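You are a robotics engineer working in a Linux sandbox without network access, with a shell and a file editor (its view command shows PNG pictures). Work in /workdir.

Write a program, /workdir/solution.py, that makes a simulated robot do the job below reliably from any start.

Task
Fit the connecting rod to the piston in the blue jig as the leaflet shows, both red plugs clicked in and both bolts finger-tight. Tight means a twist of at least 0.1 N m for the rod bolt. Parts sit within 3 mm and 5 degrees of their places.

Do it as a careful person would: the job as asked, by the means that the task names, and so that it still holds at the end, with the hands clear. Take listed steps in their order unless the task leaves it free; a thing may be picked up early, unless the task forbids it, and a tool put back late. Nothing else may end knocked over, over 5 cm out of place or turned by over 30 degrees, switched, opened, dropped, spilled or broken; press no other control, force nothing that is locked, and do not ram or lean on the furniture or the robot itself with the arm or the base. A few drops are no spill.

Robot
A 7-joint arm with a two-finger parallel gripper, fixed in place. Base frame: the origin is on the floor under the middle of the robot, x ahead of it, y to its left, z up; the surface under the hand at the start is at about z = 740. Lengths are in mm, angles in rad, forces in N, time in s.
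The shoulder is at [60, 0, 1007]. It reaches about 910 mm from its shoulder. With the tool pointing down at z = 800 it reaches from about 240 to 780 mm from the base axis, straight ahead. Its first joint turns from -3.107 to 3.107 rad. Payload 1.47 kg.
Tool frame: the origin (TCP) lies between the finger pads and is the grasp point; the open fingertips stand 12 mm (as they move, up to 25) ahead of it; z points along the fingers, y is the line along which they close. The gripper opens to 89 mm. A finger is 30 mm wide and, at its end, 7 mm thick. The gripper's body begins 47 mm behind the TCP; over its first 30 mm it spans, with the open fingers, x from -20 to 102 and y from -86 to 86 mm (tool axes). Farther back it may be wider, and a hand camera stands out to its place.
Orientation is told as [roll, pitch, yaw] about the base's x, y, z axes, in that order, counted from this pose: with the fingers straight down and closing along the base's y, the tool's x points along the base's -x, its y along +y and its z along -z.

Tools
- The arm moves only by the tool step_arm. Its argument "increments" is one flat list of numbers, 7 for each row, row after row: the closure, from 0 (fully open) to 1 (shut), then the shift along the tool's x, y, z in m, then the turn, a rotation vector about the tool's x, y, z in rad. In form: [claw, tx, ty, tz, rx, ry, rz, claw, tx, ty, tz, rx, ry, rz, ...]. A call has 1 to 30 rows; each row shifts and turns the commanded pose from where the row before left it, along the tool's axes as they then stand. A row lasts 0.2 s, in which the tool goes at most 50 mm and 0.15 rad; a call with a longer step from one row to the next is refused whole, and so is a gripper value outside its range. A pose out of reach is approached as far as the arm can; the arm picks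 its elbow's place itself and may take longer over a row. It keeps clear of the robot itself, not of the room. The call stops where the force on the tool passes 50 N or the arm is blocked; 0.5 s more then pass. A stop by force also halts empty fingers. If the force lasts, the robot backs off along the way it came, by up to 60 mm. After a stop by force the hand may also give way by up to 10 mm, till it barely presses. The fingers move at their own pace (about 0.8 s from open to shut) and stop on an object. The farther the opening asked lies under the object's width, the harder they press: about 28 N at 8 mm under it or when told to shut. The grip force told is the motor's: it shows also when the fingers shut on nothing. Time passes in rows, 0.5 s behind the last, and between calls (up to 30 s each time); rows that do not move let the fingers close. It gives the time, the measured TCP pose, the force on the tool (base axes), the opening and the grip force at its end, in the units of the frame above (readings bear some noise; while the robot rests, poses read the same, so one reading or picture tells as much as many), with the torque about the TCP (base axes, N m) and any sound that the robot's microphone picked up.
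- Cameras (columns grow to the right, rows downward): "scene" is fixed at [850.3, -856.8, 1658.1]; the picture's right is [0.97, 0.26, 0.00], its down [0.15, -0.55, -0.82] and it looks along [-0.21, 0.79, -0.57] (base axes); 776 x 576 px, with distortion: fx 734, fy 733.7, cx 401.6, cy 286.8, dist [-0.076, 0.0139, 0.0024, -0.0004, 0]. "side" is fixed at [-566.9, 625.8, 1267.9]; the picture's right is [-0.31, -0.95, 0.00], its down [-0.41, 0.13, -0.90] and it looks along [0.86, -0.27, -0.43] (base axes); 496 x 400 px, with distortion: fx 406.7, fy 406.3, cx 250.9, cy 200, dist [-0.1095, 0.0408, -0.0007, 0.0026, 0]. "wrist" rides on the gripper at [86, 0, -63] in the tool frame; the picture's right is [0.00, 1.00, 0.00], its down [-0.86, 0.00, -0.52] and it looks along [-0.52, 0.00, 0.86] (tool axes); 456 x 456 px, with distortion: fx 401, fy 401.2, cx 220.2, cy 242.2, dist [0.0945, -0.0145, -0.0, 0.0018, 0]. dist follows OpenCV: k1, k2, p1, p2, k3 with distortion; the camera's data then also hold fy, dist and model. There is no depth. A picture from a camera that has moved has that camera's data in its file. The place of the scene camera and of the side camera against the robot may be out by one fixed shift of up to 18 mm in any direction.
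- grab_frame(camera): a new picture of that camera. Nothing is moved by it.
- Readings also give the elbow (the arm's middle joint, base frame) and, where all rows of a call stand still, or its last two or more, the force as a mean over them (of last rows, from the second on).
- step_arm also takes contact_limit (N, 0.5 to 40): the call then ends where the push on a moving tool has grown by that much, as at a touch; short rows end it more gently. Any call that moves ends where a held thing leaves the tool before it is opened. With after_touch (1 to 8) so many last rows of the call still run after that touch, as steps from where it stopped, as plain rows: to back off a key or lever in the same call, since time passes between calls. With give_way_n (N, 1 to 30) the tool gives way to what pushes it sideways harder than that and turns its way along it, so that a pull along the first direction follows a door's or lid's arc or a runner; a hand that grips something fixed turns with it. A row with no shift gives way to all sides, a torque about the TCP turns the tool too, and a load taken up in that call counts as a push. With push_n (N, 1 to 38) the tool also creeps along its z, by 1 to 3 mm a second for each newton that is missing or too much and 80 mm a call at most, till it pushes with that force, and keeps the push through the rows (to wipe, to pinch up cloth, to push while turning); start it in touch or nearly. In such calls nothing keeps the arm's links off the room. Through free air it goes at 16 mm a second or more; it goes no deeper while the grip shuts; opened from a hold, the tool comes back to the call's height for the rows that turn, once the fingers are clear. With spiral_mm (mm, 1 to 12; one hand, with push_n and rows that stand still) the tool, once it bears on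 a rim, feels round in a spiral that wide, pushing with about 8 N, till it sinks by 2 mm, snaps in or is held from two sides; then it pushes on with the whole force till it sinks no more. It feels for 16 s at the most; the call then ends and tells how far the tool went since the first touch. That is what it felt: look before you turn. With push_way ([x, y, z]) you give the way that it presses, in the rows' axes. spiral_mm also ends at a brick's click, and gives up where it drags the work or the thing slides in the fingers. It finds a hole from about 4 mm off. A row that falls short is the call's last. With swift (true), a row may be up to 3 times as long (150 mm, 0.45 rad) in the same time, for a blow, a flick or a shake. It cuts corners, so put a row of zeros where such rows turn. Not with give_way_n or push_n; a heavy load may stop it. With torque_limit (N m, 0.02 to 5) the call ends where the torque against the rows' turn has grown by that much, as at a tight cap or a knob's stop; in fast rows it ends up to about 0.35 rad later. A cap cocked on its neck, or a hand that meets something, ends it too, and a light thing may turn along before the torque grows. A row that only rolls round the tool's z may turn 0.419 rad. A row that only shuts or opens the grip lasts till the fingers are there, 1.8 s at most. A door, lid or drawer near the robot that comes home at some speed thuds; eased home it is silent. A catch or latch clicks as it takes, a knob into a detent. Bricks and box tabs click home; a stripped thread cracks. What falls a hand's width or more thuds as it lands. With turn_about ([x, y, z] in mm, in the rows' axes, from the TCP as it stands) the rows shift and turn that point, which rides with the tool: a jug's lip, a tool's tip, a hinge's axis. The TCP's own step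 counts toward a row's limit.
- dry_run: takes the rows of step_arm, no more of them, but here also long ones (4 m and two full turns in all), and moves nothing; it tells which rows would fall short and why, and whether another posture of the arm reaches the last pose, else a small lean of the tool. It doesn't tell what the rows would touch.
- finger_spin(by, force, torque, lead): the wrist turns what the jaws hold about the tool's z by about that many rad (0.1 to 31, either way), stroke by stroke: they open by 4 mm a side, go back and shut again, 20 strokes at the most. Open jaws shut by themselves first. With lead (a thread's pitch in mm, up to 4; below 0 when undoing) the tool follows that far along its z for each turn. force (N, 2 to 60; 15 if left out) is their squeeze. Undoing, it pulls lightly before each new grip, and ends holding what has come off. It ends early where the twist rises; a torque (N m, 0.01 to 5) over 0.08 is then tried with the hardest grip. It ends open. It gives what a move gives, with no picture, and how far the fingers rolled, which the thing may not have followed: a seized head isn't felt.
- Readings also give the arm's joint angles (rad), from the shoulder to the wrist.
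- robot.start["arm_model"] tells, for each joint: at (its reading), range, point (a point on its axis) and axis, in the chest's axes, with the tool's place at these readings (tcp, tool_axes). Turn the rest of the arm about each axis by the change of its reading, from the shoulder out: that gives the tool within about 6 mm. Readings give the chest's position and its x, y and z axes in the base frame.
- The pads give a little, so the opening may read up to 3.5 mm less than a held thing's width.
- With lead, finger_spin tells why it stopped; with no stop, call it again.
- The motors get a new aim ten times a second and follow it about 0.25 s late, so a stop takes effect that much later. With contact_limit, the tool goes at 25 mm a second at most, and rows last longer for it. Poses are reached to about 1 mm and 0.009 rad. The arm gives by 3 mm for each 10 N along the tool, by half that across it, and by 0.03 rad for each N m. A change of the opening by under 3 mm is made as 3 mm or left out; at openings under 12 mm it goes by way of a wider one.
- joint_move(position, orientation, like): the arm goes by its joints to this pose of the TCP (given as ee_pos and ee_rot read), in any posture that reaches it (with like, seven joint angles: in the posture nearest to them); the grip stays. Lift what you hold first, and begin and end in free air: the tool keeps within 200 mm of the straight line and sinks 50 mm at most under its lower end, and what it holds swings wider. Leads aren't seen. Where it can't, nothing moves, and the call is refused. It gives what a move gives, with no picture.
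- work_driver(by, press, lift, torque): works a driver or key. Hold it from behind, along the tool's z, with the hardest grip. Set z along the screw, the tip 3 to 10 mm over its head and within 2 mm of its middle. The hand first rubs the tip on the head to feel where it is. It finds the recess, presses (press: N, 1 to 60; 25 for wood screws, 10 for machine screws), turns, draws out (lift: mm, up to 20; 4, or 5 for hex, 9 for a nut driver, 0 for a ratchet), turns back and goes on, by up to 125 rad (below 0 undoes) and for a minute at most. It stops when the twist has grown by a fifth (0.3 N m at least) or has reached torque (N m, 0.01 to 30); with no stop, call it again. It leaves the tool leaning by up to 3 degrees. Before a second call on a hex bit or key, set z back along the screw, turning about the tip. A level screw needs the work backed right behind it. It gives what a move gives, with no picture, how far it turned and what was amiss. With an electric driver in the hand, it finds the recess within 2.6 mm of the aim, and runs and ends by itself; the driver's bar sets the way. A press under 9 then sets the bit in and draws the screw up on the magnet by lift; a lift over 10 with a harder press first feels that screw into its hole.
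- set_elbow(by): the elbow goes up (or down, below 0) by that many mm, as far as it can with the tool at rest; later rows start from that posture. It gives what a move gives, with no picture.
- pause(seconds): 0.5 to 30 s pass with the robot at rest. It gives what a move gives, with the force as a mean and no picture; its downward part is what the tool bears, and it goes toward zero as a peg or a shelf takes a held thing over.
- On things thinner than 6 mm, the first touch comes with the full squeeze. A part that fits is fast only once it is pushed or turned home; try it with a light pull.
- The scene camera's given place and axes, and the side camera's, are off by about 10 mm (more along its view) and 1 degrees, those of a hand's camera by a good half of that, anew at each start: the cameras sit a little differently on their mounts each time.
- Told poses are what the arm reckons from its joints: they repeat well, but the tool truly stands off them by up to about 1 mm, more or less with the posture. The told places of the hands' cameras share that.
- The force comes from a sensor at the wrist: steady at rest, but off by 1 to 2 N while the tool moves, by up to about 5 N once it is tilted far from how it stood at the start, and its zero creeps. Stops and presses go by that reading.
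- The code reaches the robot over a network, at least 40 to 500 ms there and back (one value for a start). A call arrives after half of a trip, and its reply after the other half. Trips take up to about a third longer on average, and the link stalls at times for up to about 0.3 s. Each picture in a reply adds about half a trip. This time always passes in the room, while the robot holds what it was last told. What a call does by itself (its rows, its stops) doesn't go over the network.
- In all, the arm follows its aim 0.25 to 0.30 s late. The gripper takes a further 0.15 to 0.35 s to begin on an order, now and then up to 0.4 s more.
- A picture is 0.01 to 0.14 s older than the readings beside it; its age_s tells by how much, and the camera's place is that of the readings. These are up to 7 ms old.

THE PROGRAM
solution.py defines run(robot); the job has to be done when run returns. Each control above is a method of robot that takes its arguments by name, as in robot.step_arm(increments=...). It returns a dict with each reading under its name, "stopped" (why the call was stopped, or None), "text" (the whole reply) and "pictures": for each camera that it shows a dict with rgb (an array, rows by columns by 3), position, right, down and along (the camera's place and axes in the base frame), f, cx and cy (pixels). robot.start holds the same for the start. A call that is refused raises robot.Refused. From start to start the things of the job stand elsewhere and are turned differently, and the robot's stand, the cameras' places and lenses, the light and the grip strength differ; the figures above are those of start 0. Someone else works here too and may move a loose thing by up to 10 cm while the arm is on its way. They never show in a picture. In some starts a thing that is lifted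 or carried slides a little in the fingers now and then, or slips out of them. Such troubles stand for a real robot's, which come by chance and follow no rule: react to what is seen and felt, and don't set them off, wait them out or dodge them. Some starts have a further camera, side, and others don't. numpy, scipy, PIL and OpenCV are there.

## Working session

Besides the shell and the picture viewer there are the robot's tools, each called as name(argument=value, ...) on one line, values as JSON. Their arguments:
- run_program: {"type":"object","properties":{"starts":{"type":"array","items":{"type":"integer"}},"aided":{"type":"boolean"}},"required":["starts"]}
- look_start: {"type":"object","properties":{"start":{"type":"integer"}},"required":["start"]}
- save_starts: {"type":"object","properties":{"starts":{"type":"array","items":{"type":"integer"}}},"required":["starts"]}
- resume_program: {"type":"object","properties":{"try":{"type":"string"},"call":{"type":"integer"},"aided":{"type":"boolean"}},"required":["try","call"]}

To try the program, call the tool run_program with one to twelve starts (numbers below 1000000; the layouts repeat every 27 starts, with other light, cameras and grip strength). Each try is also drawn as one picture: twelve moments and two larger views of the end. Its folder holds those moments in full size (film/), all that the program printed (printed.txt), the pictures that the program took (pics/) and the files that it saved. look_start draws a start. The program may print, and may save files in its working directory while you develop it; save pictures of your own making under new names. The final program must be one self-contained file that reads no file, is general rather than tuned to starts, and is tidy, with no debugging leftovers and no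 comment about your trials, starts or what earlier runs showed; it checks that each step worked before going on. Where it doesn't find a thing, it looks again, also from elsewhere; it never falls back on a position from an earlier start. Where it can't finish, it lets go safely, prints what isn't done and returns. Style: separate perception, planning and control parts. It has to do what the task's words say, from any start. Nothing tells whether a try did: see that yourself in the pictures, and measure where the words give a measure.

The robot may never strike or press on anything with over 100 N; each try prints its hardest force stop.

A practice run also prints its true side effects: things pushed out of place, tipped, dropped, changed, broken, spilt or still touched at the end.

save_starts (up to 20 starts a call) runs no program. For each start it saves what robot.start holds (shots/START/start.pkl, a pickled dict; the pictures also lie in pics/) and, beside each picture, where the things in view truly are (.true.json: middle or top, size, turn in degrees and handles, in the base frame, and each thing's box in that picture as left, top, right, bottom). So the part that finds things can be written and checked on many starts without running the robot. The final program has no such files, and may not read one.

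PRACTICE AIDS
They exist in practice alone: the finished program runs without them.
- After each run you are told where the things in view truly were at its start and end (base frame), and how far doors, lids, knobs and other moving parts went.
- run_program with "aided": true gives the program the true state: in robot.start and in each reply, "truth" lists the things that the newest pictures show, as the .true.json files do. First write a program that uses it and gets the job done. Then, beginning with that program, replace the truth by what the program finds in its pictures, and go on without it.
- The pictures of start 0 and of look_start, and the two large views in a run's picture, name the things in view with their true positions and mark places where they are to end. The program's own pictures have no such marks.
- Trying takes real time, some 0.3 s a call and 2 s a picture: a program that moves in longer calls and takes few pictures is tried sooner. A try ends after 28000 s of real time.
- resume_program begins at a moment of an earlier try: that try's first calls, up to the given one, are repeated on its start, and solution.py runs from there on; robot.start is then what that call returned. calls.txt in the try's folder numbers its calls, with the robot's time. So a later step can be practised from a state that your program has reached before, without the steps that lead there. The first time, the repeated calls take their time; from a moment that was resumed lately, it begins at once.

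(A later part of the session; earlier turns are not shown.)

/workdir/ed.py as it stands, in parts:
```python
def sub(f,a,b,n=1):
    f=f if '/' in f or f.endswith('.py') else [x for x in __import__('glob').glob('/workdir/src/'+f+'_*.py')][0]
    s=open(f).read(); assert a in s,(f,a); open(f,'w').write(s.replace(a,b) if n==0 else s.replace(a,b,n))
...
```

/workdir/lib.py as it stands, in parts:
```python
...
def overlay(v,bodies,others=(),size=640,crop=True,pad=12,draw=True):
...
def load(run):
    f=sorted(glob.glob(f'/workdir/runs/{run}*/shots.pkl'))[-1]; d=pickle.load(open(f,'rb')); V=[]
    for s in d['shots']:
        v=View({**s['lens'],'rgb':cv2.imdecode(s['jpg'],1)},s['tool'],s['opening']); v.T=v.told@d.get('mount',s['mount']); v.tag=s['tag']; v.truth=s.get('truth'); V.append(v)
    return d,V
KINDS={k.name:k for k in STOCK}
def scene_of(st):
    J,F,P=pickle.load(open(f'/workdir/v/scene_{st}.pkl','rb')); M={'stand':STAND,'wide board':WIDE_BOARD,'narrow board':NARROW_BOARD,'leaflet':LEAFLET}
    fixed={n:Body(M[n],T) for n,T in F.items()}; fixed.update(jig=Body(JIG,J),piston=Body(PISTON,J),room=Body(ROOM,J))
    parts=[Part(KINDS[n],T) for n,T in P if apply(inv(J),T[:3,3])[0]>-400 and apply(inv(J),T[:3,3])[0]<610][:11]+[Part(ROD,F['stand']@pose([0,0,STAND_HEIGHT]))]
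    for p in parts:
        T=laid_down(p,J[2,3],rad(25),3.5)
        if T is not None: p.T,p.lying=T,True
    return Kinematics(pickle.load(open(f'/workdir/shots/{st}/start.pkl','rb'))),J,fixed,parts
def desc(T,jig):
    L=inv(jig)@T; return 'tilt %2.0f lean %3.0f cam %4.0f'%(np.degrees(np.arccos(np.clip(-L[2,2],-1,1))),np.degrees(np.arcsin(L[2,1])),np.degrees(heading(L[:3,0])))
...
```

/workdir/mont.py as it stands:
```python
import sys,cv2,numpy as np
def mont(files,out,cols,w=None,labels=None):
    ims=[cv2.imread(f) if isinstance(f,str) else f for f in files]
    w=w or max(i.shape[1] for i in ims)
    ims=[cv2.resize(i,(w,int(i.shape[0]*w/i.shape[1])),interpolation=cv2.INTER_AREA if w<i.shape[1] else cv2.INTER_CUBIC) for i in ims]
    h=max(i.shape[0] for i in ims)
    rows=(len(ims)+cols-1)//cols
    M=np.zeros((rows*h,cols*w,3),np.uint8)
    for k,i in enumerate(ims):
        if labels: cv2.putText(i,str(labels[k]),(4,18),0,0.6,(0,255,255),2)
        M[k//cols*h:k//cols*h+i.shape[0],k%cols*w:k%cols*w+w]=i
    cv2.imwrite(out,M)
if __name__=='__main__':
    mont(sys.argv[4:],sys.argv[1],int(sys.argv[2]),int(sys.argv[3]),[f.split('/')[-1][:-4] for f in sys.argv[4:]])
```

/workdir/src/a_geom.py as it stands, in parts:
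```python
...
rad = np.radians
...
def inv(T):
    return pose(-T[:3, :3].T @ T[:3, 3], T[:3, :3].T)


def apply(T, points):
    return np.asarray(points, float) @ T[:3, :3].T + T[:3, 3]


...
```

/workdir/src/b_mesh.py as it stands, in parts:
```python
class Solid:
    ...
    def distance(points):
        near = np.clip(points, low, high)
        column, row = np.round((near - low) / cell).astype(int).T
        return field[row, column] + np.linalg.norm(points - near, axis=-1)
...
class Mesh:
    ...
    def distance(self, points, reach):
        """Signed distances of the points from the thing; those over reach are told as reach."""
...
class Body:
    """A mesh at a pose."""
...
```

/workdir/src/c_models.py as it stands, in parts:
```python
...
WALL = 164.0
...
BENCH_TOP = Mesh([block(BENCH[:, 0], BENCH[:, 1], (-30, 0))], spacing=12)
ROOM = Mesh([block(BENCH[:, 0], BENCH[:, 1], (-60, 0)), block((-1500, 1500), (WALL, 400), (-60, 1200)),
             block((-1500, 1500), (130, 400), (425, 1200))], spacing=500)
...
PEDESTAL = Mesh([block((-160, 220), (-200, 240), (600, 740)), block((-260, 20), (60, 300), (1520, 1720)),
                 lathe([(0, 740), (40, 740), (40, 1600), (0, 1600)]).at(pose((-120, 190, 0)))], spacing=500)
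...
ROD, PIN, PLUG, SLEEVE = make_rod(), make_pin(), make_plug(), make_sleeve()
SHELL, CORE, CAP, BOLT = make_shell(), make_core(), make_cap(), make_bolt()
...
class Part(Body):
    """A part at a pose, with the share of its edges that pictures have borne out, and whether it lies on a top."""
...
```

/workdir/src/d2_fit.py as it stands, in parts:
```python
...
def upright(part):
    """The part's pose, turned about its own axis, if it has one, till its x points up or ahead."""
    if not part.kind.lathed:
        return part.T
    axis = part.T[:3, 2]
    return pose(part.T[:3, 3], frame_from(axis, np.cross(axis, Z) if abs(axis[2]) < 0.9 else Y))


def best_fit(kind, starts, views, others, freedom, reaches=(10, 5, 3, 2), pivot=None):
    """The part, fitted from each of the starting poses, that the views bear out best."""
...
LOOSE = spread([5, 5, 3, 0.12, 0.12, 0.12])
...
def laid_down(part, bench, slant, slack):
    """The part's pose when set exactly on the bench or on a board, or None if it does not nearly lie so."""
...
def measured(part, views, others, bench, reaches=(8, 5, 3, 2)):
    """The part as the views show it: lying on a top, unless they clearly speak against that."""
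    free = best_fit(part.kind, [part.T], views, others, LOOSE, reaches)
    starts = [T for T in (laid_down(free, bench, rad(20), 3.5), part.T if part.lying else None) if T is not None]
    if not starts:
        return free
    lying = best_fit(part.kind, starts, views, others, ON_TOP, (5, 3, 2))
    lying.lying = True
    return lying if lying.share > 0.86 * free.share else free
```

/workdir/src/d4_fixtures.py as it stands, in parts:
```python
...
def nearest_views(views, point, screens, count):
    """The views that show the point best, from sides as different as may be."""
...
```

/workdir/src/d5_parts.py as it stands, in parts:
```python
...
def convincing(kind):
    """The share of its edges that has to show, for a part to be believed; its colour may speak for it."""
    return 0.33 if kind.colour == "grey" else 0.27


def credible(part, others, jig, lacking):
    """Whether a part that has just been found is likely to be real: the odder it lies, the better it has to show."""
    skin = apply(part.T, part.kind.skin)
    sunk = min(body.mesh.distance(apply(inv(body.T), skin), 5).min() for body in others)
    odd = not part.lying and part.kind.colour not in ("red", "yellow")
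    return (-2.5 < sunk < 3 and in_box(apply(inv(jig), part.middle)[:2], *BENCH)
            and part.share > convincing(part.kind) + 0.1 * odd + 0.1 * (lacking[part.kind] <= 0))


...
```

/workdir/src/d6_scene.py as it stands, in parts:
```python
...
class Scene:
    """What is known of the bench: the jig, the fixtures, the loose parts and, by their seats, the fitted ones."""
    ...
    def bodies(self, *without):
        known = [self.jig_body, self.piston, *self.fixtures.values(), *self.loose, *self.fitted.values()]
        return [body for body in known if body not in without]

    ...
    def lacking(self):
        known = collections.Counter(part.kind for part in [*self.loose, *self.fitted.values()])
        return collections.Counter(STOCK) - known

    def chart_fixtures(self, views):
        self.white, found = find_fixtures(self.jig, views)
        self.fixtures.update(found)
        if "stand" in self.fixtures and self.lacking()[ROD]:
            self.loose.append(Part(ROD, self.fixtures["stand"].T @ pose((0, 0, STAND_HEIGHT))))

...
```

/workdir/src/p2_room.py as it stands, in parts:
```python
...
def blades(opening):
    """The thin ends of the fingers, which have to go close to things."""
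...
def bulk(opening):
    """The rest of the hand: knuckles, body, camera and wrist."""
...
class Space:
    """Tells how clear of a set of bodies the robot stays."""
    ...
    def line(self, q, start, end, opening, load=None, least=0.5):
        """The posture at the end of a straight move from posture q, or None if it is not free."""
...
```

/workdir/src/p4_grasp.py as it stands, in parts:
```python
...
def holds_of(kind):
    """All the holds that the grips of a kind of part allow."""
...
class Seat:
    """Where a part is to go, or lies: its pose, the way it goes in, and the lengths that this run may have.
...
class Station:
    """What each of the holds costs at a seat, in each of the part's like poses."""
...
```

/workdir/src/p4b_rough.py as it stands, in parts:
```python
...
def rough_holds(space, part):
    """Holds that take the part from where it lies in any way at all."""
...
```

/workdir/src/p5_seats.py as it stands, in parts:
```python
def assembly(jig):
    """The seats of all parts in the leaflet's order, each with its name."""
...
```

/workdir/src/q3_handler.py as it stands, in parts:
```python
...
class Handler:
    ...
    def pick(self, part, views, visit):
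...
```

```bash
cd /workdir && cat src/q4_job.py dev.py lib.py mk.sh t7.py t16.py ed.py pics.py
```

```text
class Job:
    """Works through the leaflet: brings each part to its seat, makes it fast, and checks it."""

    TRIES = 7
    TIGHT = 0.15

    def __init__(self, arm, lookout):
        self.arm, self.lookout, self.scene, self.handler = arm, lookout, lookout.scene, Handler(arm, lookout)
        self.to_do = assembly(self.scene.jig)

    def work(self):
        for name, seat in list(self.to_do.items()):
            for attempt in range(self.TRIES):
                try:
                    self.handler.recover()
                    self.fit(name, seat, 0.5 * attempt)
                    break
                except Setback as setback:
                    print(f"{name}: {setback}")
            else:
                return
            del self.to_do[name]

    def fit(self, name, seat, boldness):
        if name not in self.scene.fitted:
            self.handler.fetch(seat, boldness)
            visit = self.insert(seat)
            self.scene.fitted[name] = Part(seat.kind, seat.short(visit.gap if seat.kind is PIN else 0))
            self.handler.leave(visit)
        if seat.kind is PIN:
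            self.push_home(name, seat, boldness)
        elif seat.kind is BOLT:
            self.check(name, seat, 9)
            self.tighten(name, seat, boldness)
            self.check(name, seat)
        elif name == "lower shell":
            self.level(name, seat, boldness)
        elif seat.kind is not PLUG:
            self.check(name, seat, slant=rad(12 if seat.kind is SLEEVE else 7))

    def insert(self, seat):
        """Brings the load into its seat, lining it up anew where it does not go in; gives the visit."""
        arm, handler = self.arm, self.handler
        for _ in range(3):
            visit = handler.line_up(seat)
            if (self.click_in if seat.kind is PLUG else self.put_in)(visit, seat):
                return visit
            if not handler.holds_load():
                raise Setback("it slipped out")
            arm.shift(-seat.way * ((arm.aim[:3, 3] - visit.loaded[:3, 3]) @ seat.way), 3, 25)
        raise Setback("it does not go in")

    def put_in(self, visit, seat):
        """Lowers or slides the load in, feeling for the hole if it lands on the rim; tells whether it went in."""
        arm, handler = self.arm, self.handler
        heavy = seat.kind in (ROD, PIN)
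        beyond = 0 if seat.kind in (PIN, BOLT) else visit.gap + 3
        if handler.advance(visit, seat.way, beyond, 8 if heavy else 4) > 1.8 and handler.holds_load():
            arm.feel_in(seat.way, 8 if heavy else 5, 3)
            if handler.holds_load():
                handler.sight_load(self.lookout.picture())
        if not handler.holds_load():
            return False
        part = handler.load.part_at(arm.T)
        short = (apply(seat.T, part.mesh.middle) - part.middle) @ seat.way
        aside, angle = seat.kind.misfit(part.T, seat.short(short))
        return short < visit.gap + 2.2 and aside < 3 and angle < rad(8)

    def click_in(self, visit, seat):
        """Presses a plug in, ever harder; tells whether it clicked."""
        arm, handler, clicks = self.arm, self.handler, self.arm.clicks
        handler.advance(visit, seat.way, 6, 8)
        for force in (12, 22, 36):
            if arm.clicks == clicks and handler.holds_load():
                arm.feel_in(seat.way, force, 2.5)
        if arm.clicks > clicks:
            arm.rest(2)
            arm.shift(arm.force / 6, 1.5, 20)
        return arm.clicks > clicks

    def reach_for(self, name, seat, holds, boldness):
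        """Brings the empty hand to where it goes in to work on a fitted part with one of the holds."""
        holds.cost = holds.cost + boldness * DICE.random(len(holds))
        visit = visit_with(self.handler.space(self.scene.fitted[name]), seat, holds, AS_IT_IS)
        if visit is None:
            raise Setback("the hand cannot get at it")
        self.handler.approach(visit.loaded, visit.loaded_q, visit.width)
        self.handler.aim_by_sight(visit, self.lookout.picture())
        return visit

    def push_home(self, name, seat, boldness):
        """Pushes the pin to the piston's middle with the fingertips."""
        pin = self.scene.fitted[name]
        run = gap(pin.T, seat.T)[0] + 12
        visit = self.reach_for(name, Seat(PIN, seat.T, seat.way, [run], [(3, 0, 0)]), pin_pushes(), boldness)
        short = self.handler.advance(visit, seat.way, 2.5, 20) + visit.gap
        pin.T = seat.short(max(short, 0))
        self.arm.shift(-seat.way * 16, 3, 20)
        if short > 2.8:
            raise Setback(f"it sticks {short:.0f} mm short of its place")

    def level(self, name, seat, boldness):
        """Presses both ends of the lower shell flush with the rod's split face, unless they are so already."""
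        for force in (10, 18, 28):
            if self.check(name, seat, 5, rad(30)) < rad(1.3):
                break
            visit = self.reach_for(name, Seat(SHELL, seat.T, -Z, [25], [(2, 0, 0)]), shell_presses(), boldness)
            self.handler.advance(visit, -Z, 12, force)
            self.arm.slide(visit.loaded, 4, 30)
        else:
            self.check(name, seat, slant=rad(4.5))

    def tighten(self, name, seat, boldness):
        """Screws a bolt in with the fingers till it is tight."""
        arm, holds = self.arm, bolt_turns(self.handler.space(), seat)
        visit = self.reach_for(name, Seat(BOLT, seat.T, -Z, [35], [(0, 0, 0)]), holds, boldness)
        if self.handler.advance(visit, -Z, 0, 5) > 2:
            arm.slide(visit.loaded, 4, 10)
            raise Setback("the fingers do not get round its head")
        tight = any(arm.screw(12, self.TIGHT) for _ in range(4))
        arm.set_jaws(visit.width)
        arm.shift(Z * 35, 4, 10)
        if not tight:
            raise Setback("it does not get tight")

    def check(self, name, seat, slack=2.6, slant=rad(7)):
        """Looks whether a part sits in its seat, and tells by what angle it is off; if not, it counts as loose again."""
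        scene, part, views = self.scene, self.scene.fitted[name], []
        for slants in ((40, 60), (20, 50)):
            views += self.lookout.close_look(part, 2, slants)
            found = seated(seat, views, scene.bodies(part))
            distance, angle = seat.kind.misfit(found.T, seat.T)
            if found.share > 0.22 and distance < slack and angle < slant:
                part.T = found.T if distance > 2.6 else seat.T
                return angle
        del scene.fitted[name]
        if found.share > 0.3:
            scene.loose.append(found)
            raise Setback(f"it sits {distance:.1f} mm and {math.degrees(angle):.0f} degrees off")
        self.lookout.search(seat.kind, part.middle)
        raise Setback("it is not in its place")

    def withdraw(self):
        """Empties the hand and draws the arm back from the bench."""
        self.handler.recover()
        self.handler.go_aloft()


def run(robot):
    arm = Arm(robot)
    lookout = Lookout(arm)
    for attempt in range(3):
        try:
            lookout.survey(use_fixed_cameras=attempt == 0)
            break
        except Setback as setback:
            print(f"survey: {setback}")
    if lookout.scene is None:
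        print("Not done: nothing was fitted, as the jig was not found.")
        return
    job = Job(arm, lookout)
    job.work()
    try:
        job.withdraw()
    except Setback as setback:
        print(f"withdrawing: {setback}")
    print(f"Not done: {', '.join(job.to_do)}." if job.to_do else "All parts are fitted.")


# ---- development only ----
import pickle,json,time,traceback,sys
LOG=open('log.txt','w'); SHOTS=[]; G={'J':np.eye(4),'calls':0,'clock':0,'depth':0}; START={}; T00=time.time()
np.set_printoptions(precision=2,suppress=True,linewidth=170)
def L(*a): print('  '*G['depth']+' '.join(map(str,a)),file=LOG,flush=True)
def rel(J,T):
    D=inv(J)@T; return '%s r%s'%(D[:3,3].round(1),np.degrees(rotvec(D[:3,:3])).round(1))
def at(p): return apply(inv(G['J']),p).round(1)
def desc(T):
    D=inv(G['J'])@T; return '%s tilt %.0f lean %.0f cam %.0f'%(D[:3,3].round(1),np.degrees(np.arccos(np.clip(-D[2,2],-1,1))),np.degrees(np.arcsin(D[2,1])),np.degrees(heading(D[:3,0])))
def pdesc(p): return '%s %s %s %.2f'%(p.kind.name,at(p.T[:3,3]),'lying' if p.lying else 'z%s'%(G['J'][:3,:3].T@p.T[:3,2]).round(2),p.share)
def wrap(owner,name,after=None,before=None,nest=False):
    f=getattr(owner,name) if owner else globals()[name]
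    def g(*a,**k):
        pre=before(*a,**k) if before else None
        G['depth']+=nest; t=time.process_time()
        try: r=f(*a,**k)
        finally: G['depth']-=nest
        G['dt']=time.process_time()-t
        if after: after(r,pre,*a,**k)
        return r
    setattr(owner,name,g) if owner else globals().__setitem__(name,g)
def shot(v,_,arm,mount):
    f=sys._getframe(2); tag=[]
    while f and len(tag)<2:
        if f.f_code.co_name not in('picture','<listcomp>','g','tour','close_look'): tag.append(f.f_code.co_name)
        f=f.f_back
    v.tag='%d %s'%(len(SHOTS),' '.join(tag)); v.n=len(SHOTS)
    SHOTS.append(dict(jpg=cv2.imencode('.png',v.rgb)[1],lens=dict(f=v.focal[0],fy=v.focal[1],cx=v.centre[0],cy=v.centre[1],dist=v.dist,position=v.told[:3,3],right=v.told[:3,0],down=v.told[:3,1],along=v.told[:3,2]),tag=v.tag,tool=v.tool,opening=v.opening,mount=mount,truth=G.get('truth'),call=G['calls'],
        bodies=[(next(k for k,m in MESHES.items() if m is b.mesh),b.T) for b in G['lookout'].scene.bodies()] if G.get('lookout') and G['lookout'].scene else [], load=G.get('handler') and G['handler'].load and (G['handler'].load.kind.name,G['handler'].load.hold)))
MESHES={'jig':JIG,'piston':PISTON,'stand':STAND,'wide':WIDE_BOARD,'narrow':NARROW_BOARD,'leaflet':LEAFLET,**{k.name:k.mesh for k in STOCK}}
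def N(): return '[c%d p%d]'%(G['calls'],len(SHOTS)-1)
def st(a): return '%s F%s op %.1f %s'%(at(a.T[:3,3]),(a.force@G['J'][:3,:3]).round(1),a.opening,(a.stopped or '').split(': ')[-1][:45])
wrap(Arm,'picture',shot)
def noted(r,_,a,reply):
    G['clock']=reply.get('clock',0)
    for l in reply.get('text','').split('\n'):
        if l.startswith('heard'): L('***',l,N())
wrap(Arm,'_note',noted)
wrap(Arm,'slide',lambda r,_,a,goal,step,touch: r or L('touch',touch,st(a),'to go %.1f'%gap(a.T,goal)[0],N()))
wrap(Arm,'feel_in',lambda r,p,a,way,f,s: L('spiral',f,s,'moved',((a.T[:3,3]-p)@G['J'][:3,:3]).round(1),st(a),N()),lambda a,*k:a.T[:3,3])
wrap(Arm,'screw',lambda r,_,a,*k: L('screw',r,G.get('rolled'),st(a),N()))
wrap(Arm,'true_up',lambda r,p,a: (p[0]>.8 or p[1]>.012) and L('true_up %.1f %.3f -> %.1f %.3f'%(*p,*gap(a.T,a.aim))),lambda a:gap(a.T,a.aim))
wrap(Router,'route',lambda r,_,*a: (r is None or G['dt']>1.5) and L('route',''.join('L' if l[2] else 'J' for l in r) if r else None,'%.0fs'%G['dt']))
wrap(Lookout,'__init__',lambda r,_,s,a: G.update(lookout=s)); wrap(Handler,'__init__',lambda r,_,s,*a: G.update(handler=s))
wrap(Scene,'__init__',lambda r,_,s,jig: G.update(J=jig))
wrap(None,'calibrated',lambda r,_,m,j,V,*a: L('cal',rel(j,r[1]),'mount',rel(np.eye(4),r[0]),len(V)))
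wrap(Scene,'chart_fixtures',lambda r,_,s,V: L('fixtures',*['%s %s'%(k,at(b.T[:3,3]).round()[:2]) for k,b in s.fixtures.items()],'%.0fs'%G['dt']))
wrap(Scene,'review',lambda r,p,s,V: L('review',len(V),'new:','; '.join(pdesc(x) for x in s.loose if x not in p),'doubts',[at(x).round()[:2].tolist() for x in r],'lacking',[k.name for k in s.lacking()],'%.0fs'%G['dt'],N()),lambda s,V:list(s.loose),True)
wrap(Scene,'confirm',lambda r,p,s,part,V: L('confirm',r,pdesc(part),'by %.1f mm %.1f deg'%tuple(np.array(part.kind.misfit(p,part.T))*[1,57.3]),N()),lambda s,part,V:part.T)
wrap(Lookout,'search',None,lambda s,k,around=None: L('search',k.name,None if around is None else at(around)),True)
wrap(None,'plan_transfer',lambda r,_,sp,j,part,seat,b: L('plan',r and (desc(r[0].tool),'w %.1f op %.0f'%(r[0].width,r[0].opening),'' if r[1] is seat else 'STAGE %s'%at(r[1].T[:3,3])),'%.0fs'%G['dt']))
wrap(Handler,'pick',lambda r,p,h,part,V,v: L('picked op %.1f refit %.1f mm %.1f deg'%(h.arm.opening,*np.array(part.kind.misfit(inv(v.hold),inv(h.load.hold)))*[1,57.3]),N()),lambda h,part,*a:part.T)
wrap(Handler,'carry',lambda v,_,h,seat: L('carried',desc(v.tool),'gap',v.gap,'op',v.opening,N()))
wrap(None,'between_pads',lambda r,_,part,view,*a: L('pads %.2f'%r.share,(drift(inv(view.tool)@r.T,inv(view.tool)@part.T,part.mesh.middle)*[1,1,1,57.3,57.3,57.3]).round(1)[::2][:2],'%.1f deg'%(57.3*drift(inv(view.tool)@r.T,inv(view.tool)@part.T,part.mesh.middle)[4]),TR(part.kind,r.middle),'p%d'%view.n))
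wrap(None,'common_shift',lambda r,*a: L('jig seen',(r@G['J'][:3,:3]).round(1)))
wrap(Handler,'advance',lambda r,_,h,*a: L('advanced short %.1f'%r,st(h.arm),N()))
wrap(Handler,'leave',lambda r,_,h,*a: L('left',st(h.arm),N()))
wrap(Handler,'recover',None,lambda h: h.load and L('recover',st(h.arm),N()))
wrap(None,'seated',lambda r,_,seat,*a: L('check %.2f'%r.share,rel(pose(seat.T[:3,3],G['J'][:3,:3]),pose(r.T[:3,3],r.T[:3,:3]@seat.T[:3,:3].T@G['J'][:3,:3])),TR(seat.kind,r.middle),N()))
NAMES={ROD:'connecting rod',CAP:'rod bearing cap',PIN:'gudgeon pin',SHELL:'bearing shell',CORE:'yellow transit core',SLEEVE:'dowel sleeve',PLUG:'red pin plug',BOLT:'rod bolt'}
def TR(kind,p):
    c=[t for t in G.get('truth') or [] if t['name']==NAMES[kind]]
    if not c: return ''
    t=min(c,key=lambda t:np.linalg.norm(t['centre']-p)); return 'true %s tilt %s'%(((t['centre']-p)@G['J'][:3,:3]).round(0),t.get('tilt'))
def FINAL():
    s=G['lookout'].scene
    if s and G.get('seen'): L('FINAL',*['%s %s/%s;'%(n,((t['centre']-p.middle)@G['J'][:3,:3]).round(0).astype(int),t.get('tilt')) for n,p in s.fitted.items() for t in sorted([t for t in G['seen'].get(NAMES[p.kind],[])],key=lambda t:np.linalg.norm(t['centre']-p.middle))[:1] if p.kind in(SHELL,CORE,PIN)])
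def fitting(j,name,seat,b):
    G['depth']=0; L('==',name,b,N(),'clock %.0f real %.0f cpu %.0f'%(G['clock'],time.time()-T00,time.process_time()))
    pickle.dump(dict(state=snapshot(j)),open('state_%d.pkl'%G['calls'],'wb'))
def snapshot(j):
    s=j.scene; P=lambda p:(p.kind.name,p.T,p.share,p.lying)
    return dict(jig=s.jig,white=s.white,mount=j.lookout.mount,fixtures={k:b.T for k,b in s.fixtures.items()},loose=[P(p) for p in s.loose],fitted={k:P(p) for k,p in s.fitted.items()},to_do=list(j.to_do),aim=j.arm.aim,asked=j.arm.asked,start=START)
wrap(Job,'fit',None,fitting,True)
def setback(r,_,s,*a):
    L('!!!',*a,N()); G['fails']=G.get('fails',0)+1
    if 'is to be seen' in a[0] or G['fails']>14: raise SystemError('dev stop')
wrap(Setback,'__init__',setback)
_run=run
def run(robot):
    START.update({k:v for k,v in robot.start.items() if k!='pictures'}); G['truth']=robot.start.get('truth')
    def spy(f):
        def g(**k):
            G['calls']+=1; r=f(**k); G['truth']=r.get('truth',G['truth']); G['rolled']=r.get('fingers rolled')
            for n in {t['name'] for t in r.get('truth') or []}: G.setdefault('seen',{})[n]=[t for t in r['truth'] if t['name']==n]
            return r
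        return g
    for n in('step_arm','joint_move','grab_frame','finger_spin'): setattr(robot,n,spy(getattr(robot,n)))
    try:
        if 'RESUME' not in globals(): _run(robot)
        else:
            S=pickle.load(open(RESUME,'rb'))['state']; START.update(S['start']); K={k.name:k for k in STOCK}; G['calls']=int(RESUME.split('_')[-1][:-4])
            r=robot.pause(seconds=.5); robot.start={**S['start'],**r,'pictures':robot.grab_frame(camera='wrist')['pictures']}
            def P(n,*a): return Part(K[n],*a)
            arm=Arm(robot); arm.aim,arm.asked=S['aim'],S['asked']; lo=Lookout(arm); lo.mount=S['mount']; lo.camera.T=lo.camera.told@lo.mount; s=lo.scene=Scene(S['jig']); s.white=S['white']
            s.fixtures={k:Body(MESHES[k.split()[0]],T) for k,T in S['fixtures'].items()}; s.loose=[P(*p) for p in S['loose']]; s.fitted={k:P(*p) for k,p in S['fitted'].items()}
            job=Job(arm,lo); job.to_do={k:v for k,v in job.to_do.items() if k in S['to_do'][:STEPS]}; job.work(); job.withdraw(); print('left',list(job.to_do))
    except SystemError: print('dev stop')
    except Exception: L(traceback.format_exc()); raise
    finally:
        G['depth']=0; FINAL(); L('end',N(),'clock %.0f real %.0f cpu %.0f'%(G['clock'],time.time()-T00,time.process_time()))
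        pickle.dump(dict(shots=SHOTS,start=START,jig=G['J'],mount=G['lookout'].mount),open('shots.pkl','wb'))
# offline development helpers
import time,json,pickle,sys,glob,os
ORDER=sorted(glob.glob('/workdir/src/*.py'))
exec(compile(''.join(open(n).read() for n in ORDER),'ALL','exec'))
exec(open('/workdir/truthlib.py').read())
from mont import mont
np.set_printoptions(precision=2,suppress=True,linewidth=170)
def views_of(f,D=np.eye(4)):
    V=[]
    for s in pickle.load(open(f,'rb')):
        if 'wrist' in s['pictures']:
            d=s['pose']; v=View(s['pictures']['wrist'],pose(d['ee_pos'],Rotation.from_euler('xyz',d['ee_rot']).as_matrix()@TOOL_DOWN),d['opening']); v.T=v.told@D; v.tag=s.get('tag'); V.append(v)
    return V
def bgr(v,g=.75): return np.clip(255*(v.rgb[...,::-1]/255.)**g,0,255).astype(np.uint8)
def overlay(v,bodies,others=(),size=640,crop=True,pad=12,draw=True):
    os_=[Outline(v,b,[*others,*[x for x in bodies if x is not b]]) for b in bodies]
    uv=np.concatenate([o.uv for o in os_]) if crop else np.array([[pad,pad],v.size-pad])
    if not len(uv): uv=np.array([[pad,pad],v.size-pad])
    c=(uv.min(0)+uv.max(0))/2; r=(uv.max(0)-uv.min(0)).max()/2+pad; s=size/(2*r)
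    g=-1 if v.T[2,1]>0 else 1
    M=np.array([[g*s,0,size/2-g*s*c[0]],[0,g*s,size/2-g*s*c[1]]])
    im=cv2.warpAffine(bgr(v),M,(size,size),flags=cv2.INTER_CUBIC)
    if draw:
      for o in os_:
        for p in o.uv@M[:,:2].T+M[:,2]: cv2.circle(im,(int(p[0]*8),int(p[1]*8)),7,(0,255,0),-1,cv2.LINE_AA,3)
    return im
def load(run):
    f=sorted(glob.glob(f'/workdir/runs/{run}*/shots.pkl'))[-1]; d=pickle.load(open(f,'rb')); V=[]
    for s in d['shots']:
        v=View({**s['lens'],'rgb':cv2.imdecode(s['jpg'],1)},s['tool'],s['opening']); v.T=v.told@d.get('mount',s['mount']); v.tag=s['tag']; v.truth=s.get('truth'); V.append(v)
    return d,V
KINDS={k.name:k for k in STOCK}
def scene_of(st):
    J,F,P=pickle.load(open(f'/workdir/v/scene_{st}.pkl','rb')); M={'stand':STAND,'wide board':WIDE_BOARD,'narrow board':NARROW_BOARD,'leaflet':LEAFLET}
    fixed={n:Body(M[n],T) for n,T in F.items()}; fixed.update(jig=Body(JIG,J),piston=Body(PISTON,J),room=Body(ROOM,J))
    parts=[Part(KINDS[n],T) for n,T in P if apply(inv(J),T[:3,3])[0]>-400 and apply(inv(J),T[:3,3])[0]<610][:11]+[Part(ROD,F['stand']@pose([0,0,STAND_HEIGHT]))]
    for p in parts:
        T=laid_down(p,J[2,3],rad(25),3.5)
        if T is not None: p.T,p.lying=T,True
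    return Kinematics(pickle.load(open(f'/workdir/shots/{st}/start.pkl','rb'))),J,fixed,parts
def desc(T,jig):
    L=inv(jig)@T; return 'tilt %2.0f lean %3.0f cam %4.0f'%(np.degrees(np.arccos(np.clip(-L[2,2],-1,1))),np.degrees(np.arcsin(L[2,1])),np.degrees(heading(L[:3,0])))
def state_at(st,name):
    K,jig,fixed,parts=scene_of(st); done=[]
    for n,seat in assembly(jig).items():
        c=[p for p in parts if p.kind is seat.kind]
        if seat.kind is SHELL: c.sort(key=lambda p:-p.T[2,2]*seat.T[2,2])
        if seat.kind is PLUG: c.sort(key=lambda p:-p.T[:3,2]@seat.T[:3,2])
        parts.remove(c[0])
        if n==name: return jig,Space(K,[*fixed.values(),*parts,*done]),c[0],seat
        done.append(Part(seat.kind,seat.T))
# mk.sh [RUN CALL [STEPS]] : dev build, optionally resuming from a saved state
cat src/*.py dev.py > solution.py
if [ -n "$1" ]; then echo "RESUME='$(ls -d /workdir/runs/$1*/state_$2.pkl | tail -1)'; STEPS=${3:-20}" >> solution.py; fi
python -m pyflakes solution.py 2>/dev/null | head
exec(open('/workdir/lib.py').read())
def rs(r): return ''.join('L' if l[2] else 'J' for l in r) if r else 'NOROUTE'
for st in map(int,sys.argv[1:]):
    K,jig,fixed,parts=scene_of(st); done=[]
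    q0=np.array([heading(jig[:3,3]),-.3,0,1.95,0,np.pi+.3-1.95,0]); T0=K.forward(q0)[0][0]
    for name,seat in assembly(jig).items():
        c=[p for p in parts if p.kind is seat.kind]
        if seat.kind is SHELL: c.sort(key=lambda p:-p.T[2,2]*seat.T[2,2])
        if seat.kind is PLUG: c.sort(key=lambda p:-p.T[:3,2]@seat.T[:3,2])
        if c:
            part=c[0]; parts.remove(part); space=Space(K,[*fixed.values(),*parts,*done])
            for k in range(4):
                t=time.time(); plan=plan_transfer(space,jig,part,seat,0)
                if not plan:
                    print(st,name,apply(inv(jig),part.middle).round(),'NO PLAN',round(time.time()-t,1),flush=True); break
                v,s=plan; H=Holds(v.hold,v.width); c,w=cheapest([Station(space,s,H)],0)
                if not w: print(st,name,'NO PUT'); break
                w=w[0]
                t1=time.time()-t; t=time.time(); r=Router(space,v.width,load_of(part.kind,v.hold)).route(v.loaded_q,v.loaded,w.loaded_q,w.loaded)
                r0=Router(Space(K,[*space.bodies,part]),v.opening,None).route(q0,T0,v.empty_q,v.empty)
                print(st,'%-12s'%name,apply(inv(jig),part.T[:3,3]).round()[:2],'pick',desc(v.tool,jig),'w %.1f op %d'%(v.width,v.opening-v.width),'|','put %.1f'%c,desc(w.tool,jig),'gap',w.gap,'' if s is seat else 'STAGE %s'%apply(inv(jig),s.T[:3,3]).round(),'t %.1f %.1f'%(t1,time.time()-t),rs(r0),rs(r),flush=True)
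                if s is seat: break
                part=Part(part.kind,s.T)
            else: print(st,name,'LOOP')
        done.append(Part(seat.kind,seat.T))
# offline detection on survey pictures
exec(open('/workdir/lib.py').read())
NAMES={ROD:'connecting rod',CAP:'rod bearing cap',PIN:'gudgeon pin',SHELL:'bearing shell',CORE:'yellow transit core',SLEEVE:'dowel sleeve',PLUG:'red pin plug',BOLT:'rod bolt'}
for r in sys.argv[1:]:
    d,V=load(r); V=V[:25]; J=d['jig']; t=time.time(); st=int(r.split('start')[1])%27; S=Scene(J); S.chart_fixtures(V)
    th=d.get('truth') or (json.load(open(f'shots/{st}/pics/000_scene.true.json'))['things'] if st not in(2,7,10,12,16,17,21) else [])
    if len(S.fixtures)<4: print(r,'FIXTURES',list(S.fixtures))
    doubts=S.review(V); out=[]; P=[p for p in S.loose if p.kind is not ROD]
    for p in P:
        e=[np.linalg.norm(p.middle-t['centre']) for t in th if t['name']==NAMES[p.kind]]
        out.append('%s %.2f%s%s'%(p.kind.name,p.share,'' if p.lying or p.kind is PLUG else ' ODD','' if not e or min(e)<2.5 else ' ERR%.0f'%min(e)))
    print(r,'%.0fs'%(time.time()-t),'LACK %s'%[k.name for k in S.lacking()] if S.lacking() else '',len(P),' '.join(o for o,p in zip(out,P) if 'ERR' in o or 'ODD' in o or p.share<.38),flush=True)
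    pickle.dump((J,{n:b.T for n,b in S.fixtures.items()},[(p.kind.name,p.T) for p in P]),open(f'v/scene_{st}.pkl','wb'))
def sub(f,a,b,n=1):
    f=f if '/' in f or f.endswith('.py') else [x for x in __import__('glob').glob('/workdir/src/'+f+'_*.py')][0]
    s=open(f).read(); assert a in s,(f,a); open(f,'w').write(s.replace(a,b) if n==0 else s.replace(a,b,n))
def cut(f,a,b,new):
    """replace from a up to (not including) b; b=None: to the end"""
    f=f if '/' in f or f.endswith('.py') else [x for x in __import__('glob').glob('/workdir/src/'+f+'_*.py')][0]
    s=open(f).read(); i=s.index(a); j=len(s) if b is None else s.index(b,i+1); open(f,'w').write(s[:i]+new+s[j:])
# pics.py RUN n n n ... [-o] : montage of program pictures (with -o: model overlay; -z: zoom on load/last body)
exec(open('/workdir/lib.py').read())
a=[x for x in sys.argv[2:] if x[0]!='-']; fl=[x for x in sys.argv[2:] if x[0]=='-']
f=sorted(glob.glob(f'/workdir/runs/{sys.argv[1]}*/shots.pkl'))[-1]; d=pickle.load(open(f,'rb')); ims=[]
M={'jig':JIG,'piston':PISTON,'stand':STAND,'wide':WIDE_BOARD,'narrow':NARROW_BOARD,'leaflet':LEAFLET,**{k.name:k.mesh for k in STOCK}}
for n in a:
    s=d['shots'][int(n)]; v=View({**s['lens'],'rgb':cv2.imdecode(s['jpg'],1)},s['tool'],s['opening']); v.T=v.told@s['mount']
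    B=[Body(M[k],T) for k,T in s['bodies']]+([Body(M[s['load'][0]],v.tool@inv(s['load'][1]))] if s['load'] else [])
    z=[x[2:] for x in fl if x.startswith('-z')]
    if z:
        c=[b for b in B if b.mesh is M[z[0]]]; b=min(c,key=lambda b:np.linalg.norm(v.project(b.middle)-v.centre))
        im=overlay(v,[b],[x for x in B if x is not b]+v.fingers,size=400,pad=30,draw='-o' in fl)
    else: im=overlay(v,B,v.fingers,size=456,crop=False,draw='-o' in fl)
    cv2.putText(im,s['tag'],(4,14),0,.45,(0,255,255),1); ims.append(im)
w=min(len(ims),3 if len(ims) in(5,6,9) else 4)
while len(ims)%w: ims.append(ims[0]*0)
if os.path.exists('v/a.png'): os.remove('v/a.png')
cv2.imwrite('v/a.png',np.vstack([np.hstack(ims[i:i+w]) for i in range(0,len(ims),w)]))
```

```bash
cd /workdir && export OMP_NUM_THREADS=1 OPENBLAS_NUM_THREADS=1; ls runs | grep -E '^0(29|30|31)' | tr '\n' ' '; cat > t22.py <<'E'
exec(open('/workdir/lib.py').read())
for st in map(int,sys.argv[1:]):
    A=pickle.load(open(f'v/scene_{st}.pkl','rb')); B=pickle.load(open(f'v/scenes_old/scene_{st}.pkl','rb')); J=A[0]
    for tag,a,b in(('new only',A[2],B[2]),('old only',B[2],A[2])):
        for n,T in a:
            if not any(n==m and np.linalg.norm(T[:3,3]-U[:3,3])<6 for m,U in b): print(st,tag,n,apply(inv(J),T[:3,3]).round(1),(J[:3,:3].T@T[:3,2]).round(2))
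    for n,T in A[2]:
        if n in('bolt','core','shell') and laid_down(Part(KINDS[n],T),J[2,3],rad(1),.3) is None:
            print(st,'odd',n,apply(inv(J),T[:3,3]).round(1),(J[:3,:3].T@T[:3,2]).round(2),'low %.1f'%(apply(T,KINDS[n].mesh.corners)[:,2].min()-J[2,3]))
E
python t22.py $(seq 0 26)
```

```text
029_start0 029_start15 029_start19 029_start9 030_start28 030_start29 030_start30 030_start31 030_start32 030_start33 030_start34 030_start35 030_start37 030_start38 030_start39 030_start40 031_start41 031_start43 031_start44 031_start45 031_start47 031_start48 031_start49 031_start50 031_start51 031_start52 031_start53 0 old only sleeve [-99.6  79.4   6.4] [0.1  0.05 0.99]
0 old only sleeve [ 619.7 -177.7    5.8] [ 0.02  0.92 -0.39]
0 odd bolt [-287.5 -134.1   12.4] [-0.16 -0.99  0.  ] low 3.8
2 odd bolt [-280.1   49.3   16. ] [0.94 0.01 0.35] low -0.2
3 odd bolt [-116.2 -103.7   11.5] [0.92 0.39 0.01] low 3.2
3 odd bolt [-74.9  60.3  16.7] [0.92 0.06 0.39] low -0.7
7 odd bolt [-299.2  -61.1    9.3] [-0.56  0.8  -0.19] low -0.6
9 odd core [217.3   4.4  30.8] [-0.93 -0.25 -0.26] low -0.6
11 odd bolt [ 18.1 -82.7  19.3] [-0.6   0.65  0.45] low -0.6
13 odd bolt [-284.4  -29.9   11.1] [-0.93  0.37  0.  ] low 2.9
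14 odd bolt [-110.1 -100.4    9.4] [ 0.94 -0.29 -0.19] low -0.3
15 odd bolt [-297.2 -105.4   15.2] [ 0.56 -0.75  0.36] low -1.3
16 odd core [204.2  89.2  24.2] [ 0.31 -0.01  0.95] low 0.2
17 old only bolt [-124.6  121.4    8.4] [-0.49  0.84 -0.22]
18 old only sleeve [  9.  112.5   8.3] [-0.22  0.2   0.95]
18 odd bolt [-296.   -14.5   15.3] [0.33 0.87 0.36] low -1.3
18 odd shell [333.7 -31.3  28.2] [-0.32 -0.12 -0.94] low -0.6
19 odd bolt [ -26.3 -104.2    9.4] [ 0.21 -0.93 -0.3 ] low -1.5
22 old only sleeve [-209.2  131.8    8.8] [-0.11  0.27  0.96]
```

```bash
cd /workdir && export OMP_NUM_THREADS=1 OPENBLAS_NUM_THREADS=1; cat > t23.py <<'E'
exec(open('/workdir/lib.py').read())
ims=[]
for r,kind,p in(('029_start0',SLEEVE,(-99.6,79.4,8)),('031_start44',BOLT,(-124.6,121.4,8.4)),('031_start45',SLEEVE,(9,112.5,8)),('031_start49',SLEEVE,(-209.2,131.8,8.8))):
    d,V=load(r); V=V[:25]; J=d['jig']; S=Scene(J); S.chart_fixtures(V)
    st=int(r.split('start')[1])%27
    B=pickle.load(open(f'v/scenes_old/scene_{st}.pkl','rb')); T=min(B[2],key=lambda x:np.linalg.norm(x[1][:3,3]-apply(J,p)))[1]
    part=Part(kind,T); near=nearest_views(V,part.middle,S.bodies(),6)
    free=best_fit(kind,[T],near,S.bodies(),LOOSE,(6,4,2,2)); m=measured(part,near,S.bodies(),J[2,3],(6,4,2,2))
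    skin=apply(m.T,kind.skin); sunk=[round(b.mesh.distance(apply(inv(b.T),skin),5).min(),1) for b in S.bodies()+[Body(BENCH_TOP,J)]]
    print(r,len(near),'free %.2f'%free.share,apply(inv(J),free.T[:3,3]).round(1),'m %.2f'%m.share,m.lying,apply(inv(J),m.T[:3,3]).round(1),sunk,'len %.0f'%m.length)
    for v in near[:4]: ims.append(overlay(v,[m],S.bodies(),size=250,pad=25))
cv2.imwrite('v/a.png',np.vstack([np.hstack(ims[i:i+4]) for i in range(0,len(ims),4)]))
E
python t23.py
```

```text
029_start0 5 free 0.44 [-99.   79.7   6. ] m 0.44 True [-99.6  78.8   7.9] [np.float64(5.0), np.float64(5.0), np.float64(5.0), np.float64(5.0), np.float64(5.0), np.float64(5.0), np.float64(5.0), np.float64(-0.1)] len 175
031_start44 5 free 0.41 [-124.2  120.6    8.7] m 0.41 False [-124.2  120.6    8.7] [np.float64(5.0), np.float64(5.0), np.float64(5.0), np.float64(0.8), np.float64(5.0), np.float64(5.0), np.float64(5.0), np.float64(-1.0)] len 247
031_start45 4 free 0.32 [  9.4 112.8   8. ] m 0.32 False [  9.4 112.8   8. ] [np.float64(5.0), np.float64(5.0), np.float64(5.0), np.float64(5.0), np.float64(5.0), np.float64(5.0), np.float64(5.0), np.float64(-1.4)] len 135
031_start49 4 free 0.36 [-208.9  131.9    6.4] m 0.36 False [-208.9  131.9    6.4] [np.float64(5.0), np.float64(5.0), np.float64(5.0), np.float64(5.0), np.float64(5.0), np.float64(5.0), np.float64(5.0), np.float64(-3.2)] len 113
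```

View /workdir/v/a.png

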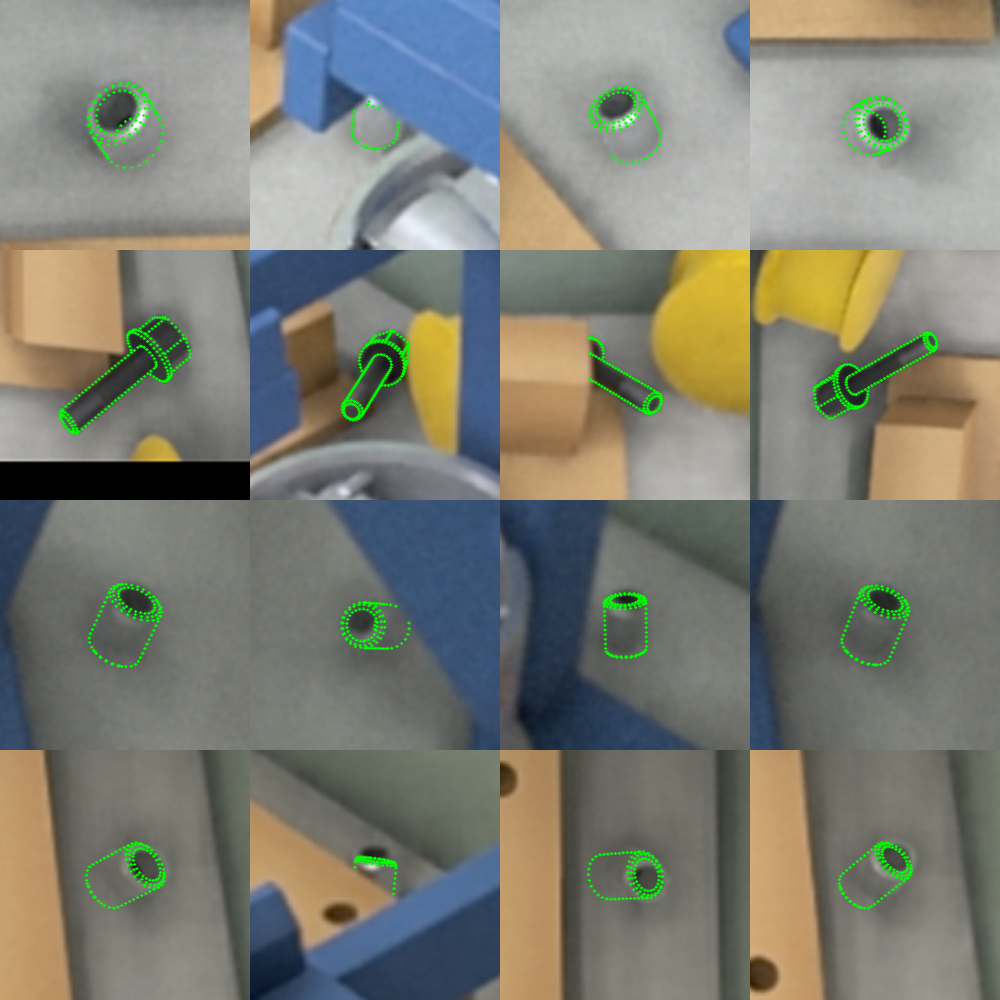

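```bash
cd /workdir && export OMP_NUM_THREADS=1 OPENBLAS_NUM_THREADS=1; python - <<'E'
from ed import *
sub('d2','''    starts = [T for T in (laid_down(free, bench, rad(20), 3.5), part.T if part.lying else None) if T is not None]
''','''    starts = [T for T in (laid_down(start, bench, rad(20), 4.5) for start in (free, part)) if T is not None]
''')
sub('d2','''lying.share > 0.86 * free.share''','''lying.share > 0.86 * free.share - 0.04 * (part.kind is SLEEVE)''')
sub('d5','''    """The share of its edges that has to show, for a part to be believed; its colour may speak for it."""
    return 0.33 if kind.colour == "grey" else 0.27''','''    """The share of its edges that has to show, for a part to be believed.

    Its colour may speak for it, and of a sleeve often little but the bore stands out from the bench.
    """
    return 0.33 if kind.colour == "grey" and kind is not SLEEVE else 0.27''')
sub('d5','0.1 * odd + 0.1 * (lacking[part.kind] <= 0))','0.07 * odd + 0.15 * (lacking[part.kind] <= 0))')
E
python t23.py | cut -c1-90; (python t16.py 029_start0 031_start44 031_start45 031_start49 029_start15 030_start28 030_start29 030_start30 030_start31 030_start32 030_start33 030_start34 030_start35 > v/d1.txt &  python t16.py 029_start19 029_start9  030_start37 030_start38 030_start39 030_start40 031_start41 031_start43 031_start47 031_start48 031_start50 031_start51 031_start52 031_start53 > v/d2.txt; wait); cat v/d1.txt v/d2.txt
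```

```text
029_start0 5 free 0.44 [-99.   79.7   6. ] m 0.44 True [-99.6  78.8   7.9] [np.float64(5.0
031_start44 5 free 0.41 [-124.2  120.6    8.7] m 0.41 False [-124.2  120.6    8.7] [np.flo
031_start45 4 free 0.32 [  9.4 112.8   8. ] m 0.30 True [  8.3 112.6   8. ] [np.float64(5.
031_start49 4 free 0.36 [-208.9  131.9    6.4] m 0.36 True [-209.9  133.     7.7] [np.floa
Still running in the background as job /tmp/bash_jobs.1000/a1398fce463f (pid 6546).
```

```bash
cd /workdir && sleep 200; cat v/d1.txt v/d2.txt | cut -c1-120
```

```text
029_start0 65s  11 bolt 0.57 ODD bolt 0.37
031_start44 89s LACK ['bolt'] 10 
031_start45 64s  11 plug 0.34 bolt 0.46 ODD shell 0.44 ODD sleeve 0.34 sleeve 0.30
031_start49 57s  11 sleeve 0.35
029_start15 53s  11 bolt 0.51 ODD sleeve 0.36 ERR79 sleeve 0.35 bolt 0.36
030_start28 59s  11 bolt 0.35
030_start29 54s  11 bolt 0.56 ODD
030_start30 54s  11 bolt 0.57 ODD bolt 0.45 ODD sleeve 0.36
030_start31 55s  11 
030_start32 52s  11 
030_start33 51s  12 plug 0.30 ERR3 sleeve 0.32 ERR135
030_start34 49s  11 plug 0.37 bolt 0.45 ODD sleeve 0.37 sleeve 0.36
030_start35 54s  11 
029_start19 78s  11 bolt 0.55 ODD
029_start9 55s  11 core 0.50 ODD
030_start37 50s  11 
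030_start38 53s  11 plug 0.28 ERR3 core 0.58 ERR3 cap 0.50 ERR3 bolt 0.54 ODD
030_start39 57s  11 bolt 0.38
030_start40 49s  11 bolt 0.58 ODD
031_start41 50s  11 bolt 0.54 ODD
031_start43 53s  11 core 0.62 ODD sleeve 0.36
031_start47 55s  11 sleeve 0.38
031_start48 57s  11 
031_start50 57s  11 
031_start51 42s  11 
031_start52 56s  11 plug 0.35
031_start53 54s  11 
```

```bash
cd /workdir && export OMP_NUM_THREADS=1 OPENBLAS_NUM_THREADS=1; cp v/scenes_old/scene_17.pkl v/; cat > t24.py <<'E'
exec(open('/workdir/lib.py').read())
def state_near(st,p,stage):
    """scene when the step `stage` begins; the part nearest p is the one asked for"""
    K,jig,fixed,parts=scene_of(st); done=[]
    me=min(parts,key=lambda x:np.linalg.norm(apply(inv(jig),x.middle)[:2]-p)); parts.remove(me)
    for n,seat in assembly(jig).items():
        if n==stage: return jig,Space(K,[*fixed.values(),*parts,*done]),me,seat
        c=[x for x in parts if x.kind is seat.kind]
        if c: parts.remove(c[0])
        done.append(Part(seat.kind,seat.T))
CASES={5:((81,6),'front bolt'),16:((82,28),'front bolt'),9:((138,141),'front bolt'),12:((-238,131),'front bolt'),8:((54,125),'front sleeve'),13:((44,115),'front sleeve'),15:((-3,131),'front sleeve'),18:((9,112),'front sleeve')}
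def draw(jig,space,part,tool=None,opening=20,half=260,size=480):
    c=apply(inv(jig),part.middle); ims=[]
    for ax in((0,1,2),(0,2,1)):
        im=np.full((size,size,3),255,np.uint8); s=size/(2*half); o=np.array([c[0],0 if ax[1]==1 else 200])
        P=lambda p:np.round(((p[...,list(ax[:2])]-o)*[s,-s]+size/2)).astype(np.int32)
        tris=[(t,b) for b in [*space.bodies,part] if b.mesh not in(ROOM,PEDESTAL) for t in apply(inv(jig)@b.T,b.mesh.triangles)]
        for t,b in sorted(tris,key=lambda x:x[0][:,ax[2]].mean()*(1 if ax[2]==2 else -1)):
            g=int(np.clip(220-t[:,2].mean()*.8,30,230)); cv2.fillConvexPoly(im,P(t),(0,0,255) if b is part else (g,g,g))
        if ax[1]==1: cv2.line(im,tuple(P(np.array([-999,WALL,0]))),tuple(P(np.array([999,WALL,0]))),(0,120,0),1); cv2.circle(im,tuple(P(apply(inv(jig),space.kinematics.shoulder))),5,(255,0,0),-1)
        if tool is not None:
            for B in [*bulk(float(opening)),blades(float(opening))]:
                for p,r in zip(apply(inv(jig)@tool,B.centres),B.radii): cv2.circle(im,tuple(P(p)),int(r*s),(255,100,0),1)
        ims.append(im)
    return np.vstack(ims)
if __name__=='__main__':
  ims=[]
  for st,(p,stage) in CASES.items():
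    jig,space,part,seat=state_near(st,np.array(p),stage); t=time.time()
    h=holds_of(part.kind); pick=Station(space,Seat(part.kind,upright(part)),h); r=rough_holds(space,part)
    print(st,part.kind.name,apply(inv(jig),part.T[:3,3]).round(),(jig[:3,:3].T@part.T[:3,2]).round(2),'shoulder',apply(inv(jig),space.kinematics.shoulder).round(),'regular',np.isfinite(pick.least).sum(),'rough',len(r),'%.0fs'%(time.time()-t),desc(part.T@r.T[0],jig) if len(r) else '',flush=True)
    ims.append(draw(jig,space,part,part.T@r.T[0] if len(r) else None,r.width[0]+4 if len(r) else 20,size=400))
  cv2.imwrite('v/a.png',np.vstack([np.hstack(ims[:4]),np.hstack(ims[4:])]))
E
python t24.py
```

```text
5 bolt [82. 18.  8.] [0.1  0.99 0.13] shoulder [ 160. -576.  266.] regular 0 rough 16 14s tilt  2 lean  -2 cam   -1
16 bolt [82. 15.  8.] [-0.02 -0.99  0.13] shoulder [ 260. -477.  268.] regular 0 rough 0 16s 
9 bolt [144. 130.   8.] [ 0.46 -0.88  0.13] shoulder [ 202. -594.  266.] regular 0 rough 0 7s 
12 bolt [-247.  140.    8.] [-0.71  0.7   0.13] shoulder [ -48. -494.  267.] regular 0 rough 4 8s tilt 21 lean   3 cam  -58
8 sleeve [ 54. 125.   8.] [-0.  0.  1.] shoulder [  10. -576.  267.] regular 0 rough 2 9s tilt 15 lean   3 cam  -64
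13 sleeve [ 44. 114.   8.] [-0. -0.  1.] shoulder [  52. -543.  266.] regular 0 rough 0 10s 
15 sleeve [ -3. 130.   8.] [0. 0. 1.] shoulder [ -91. -425.  267.] regular 0 rough 0 9s 
18 sleeve [  8. 113.   8.] [0. 0. 1.] shoulder [ 252. -544.  267.] regular 0 rough 0 10s 
```

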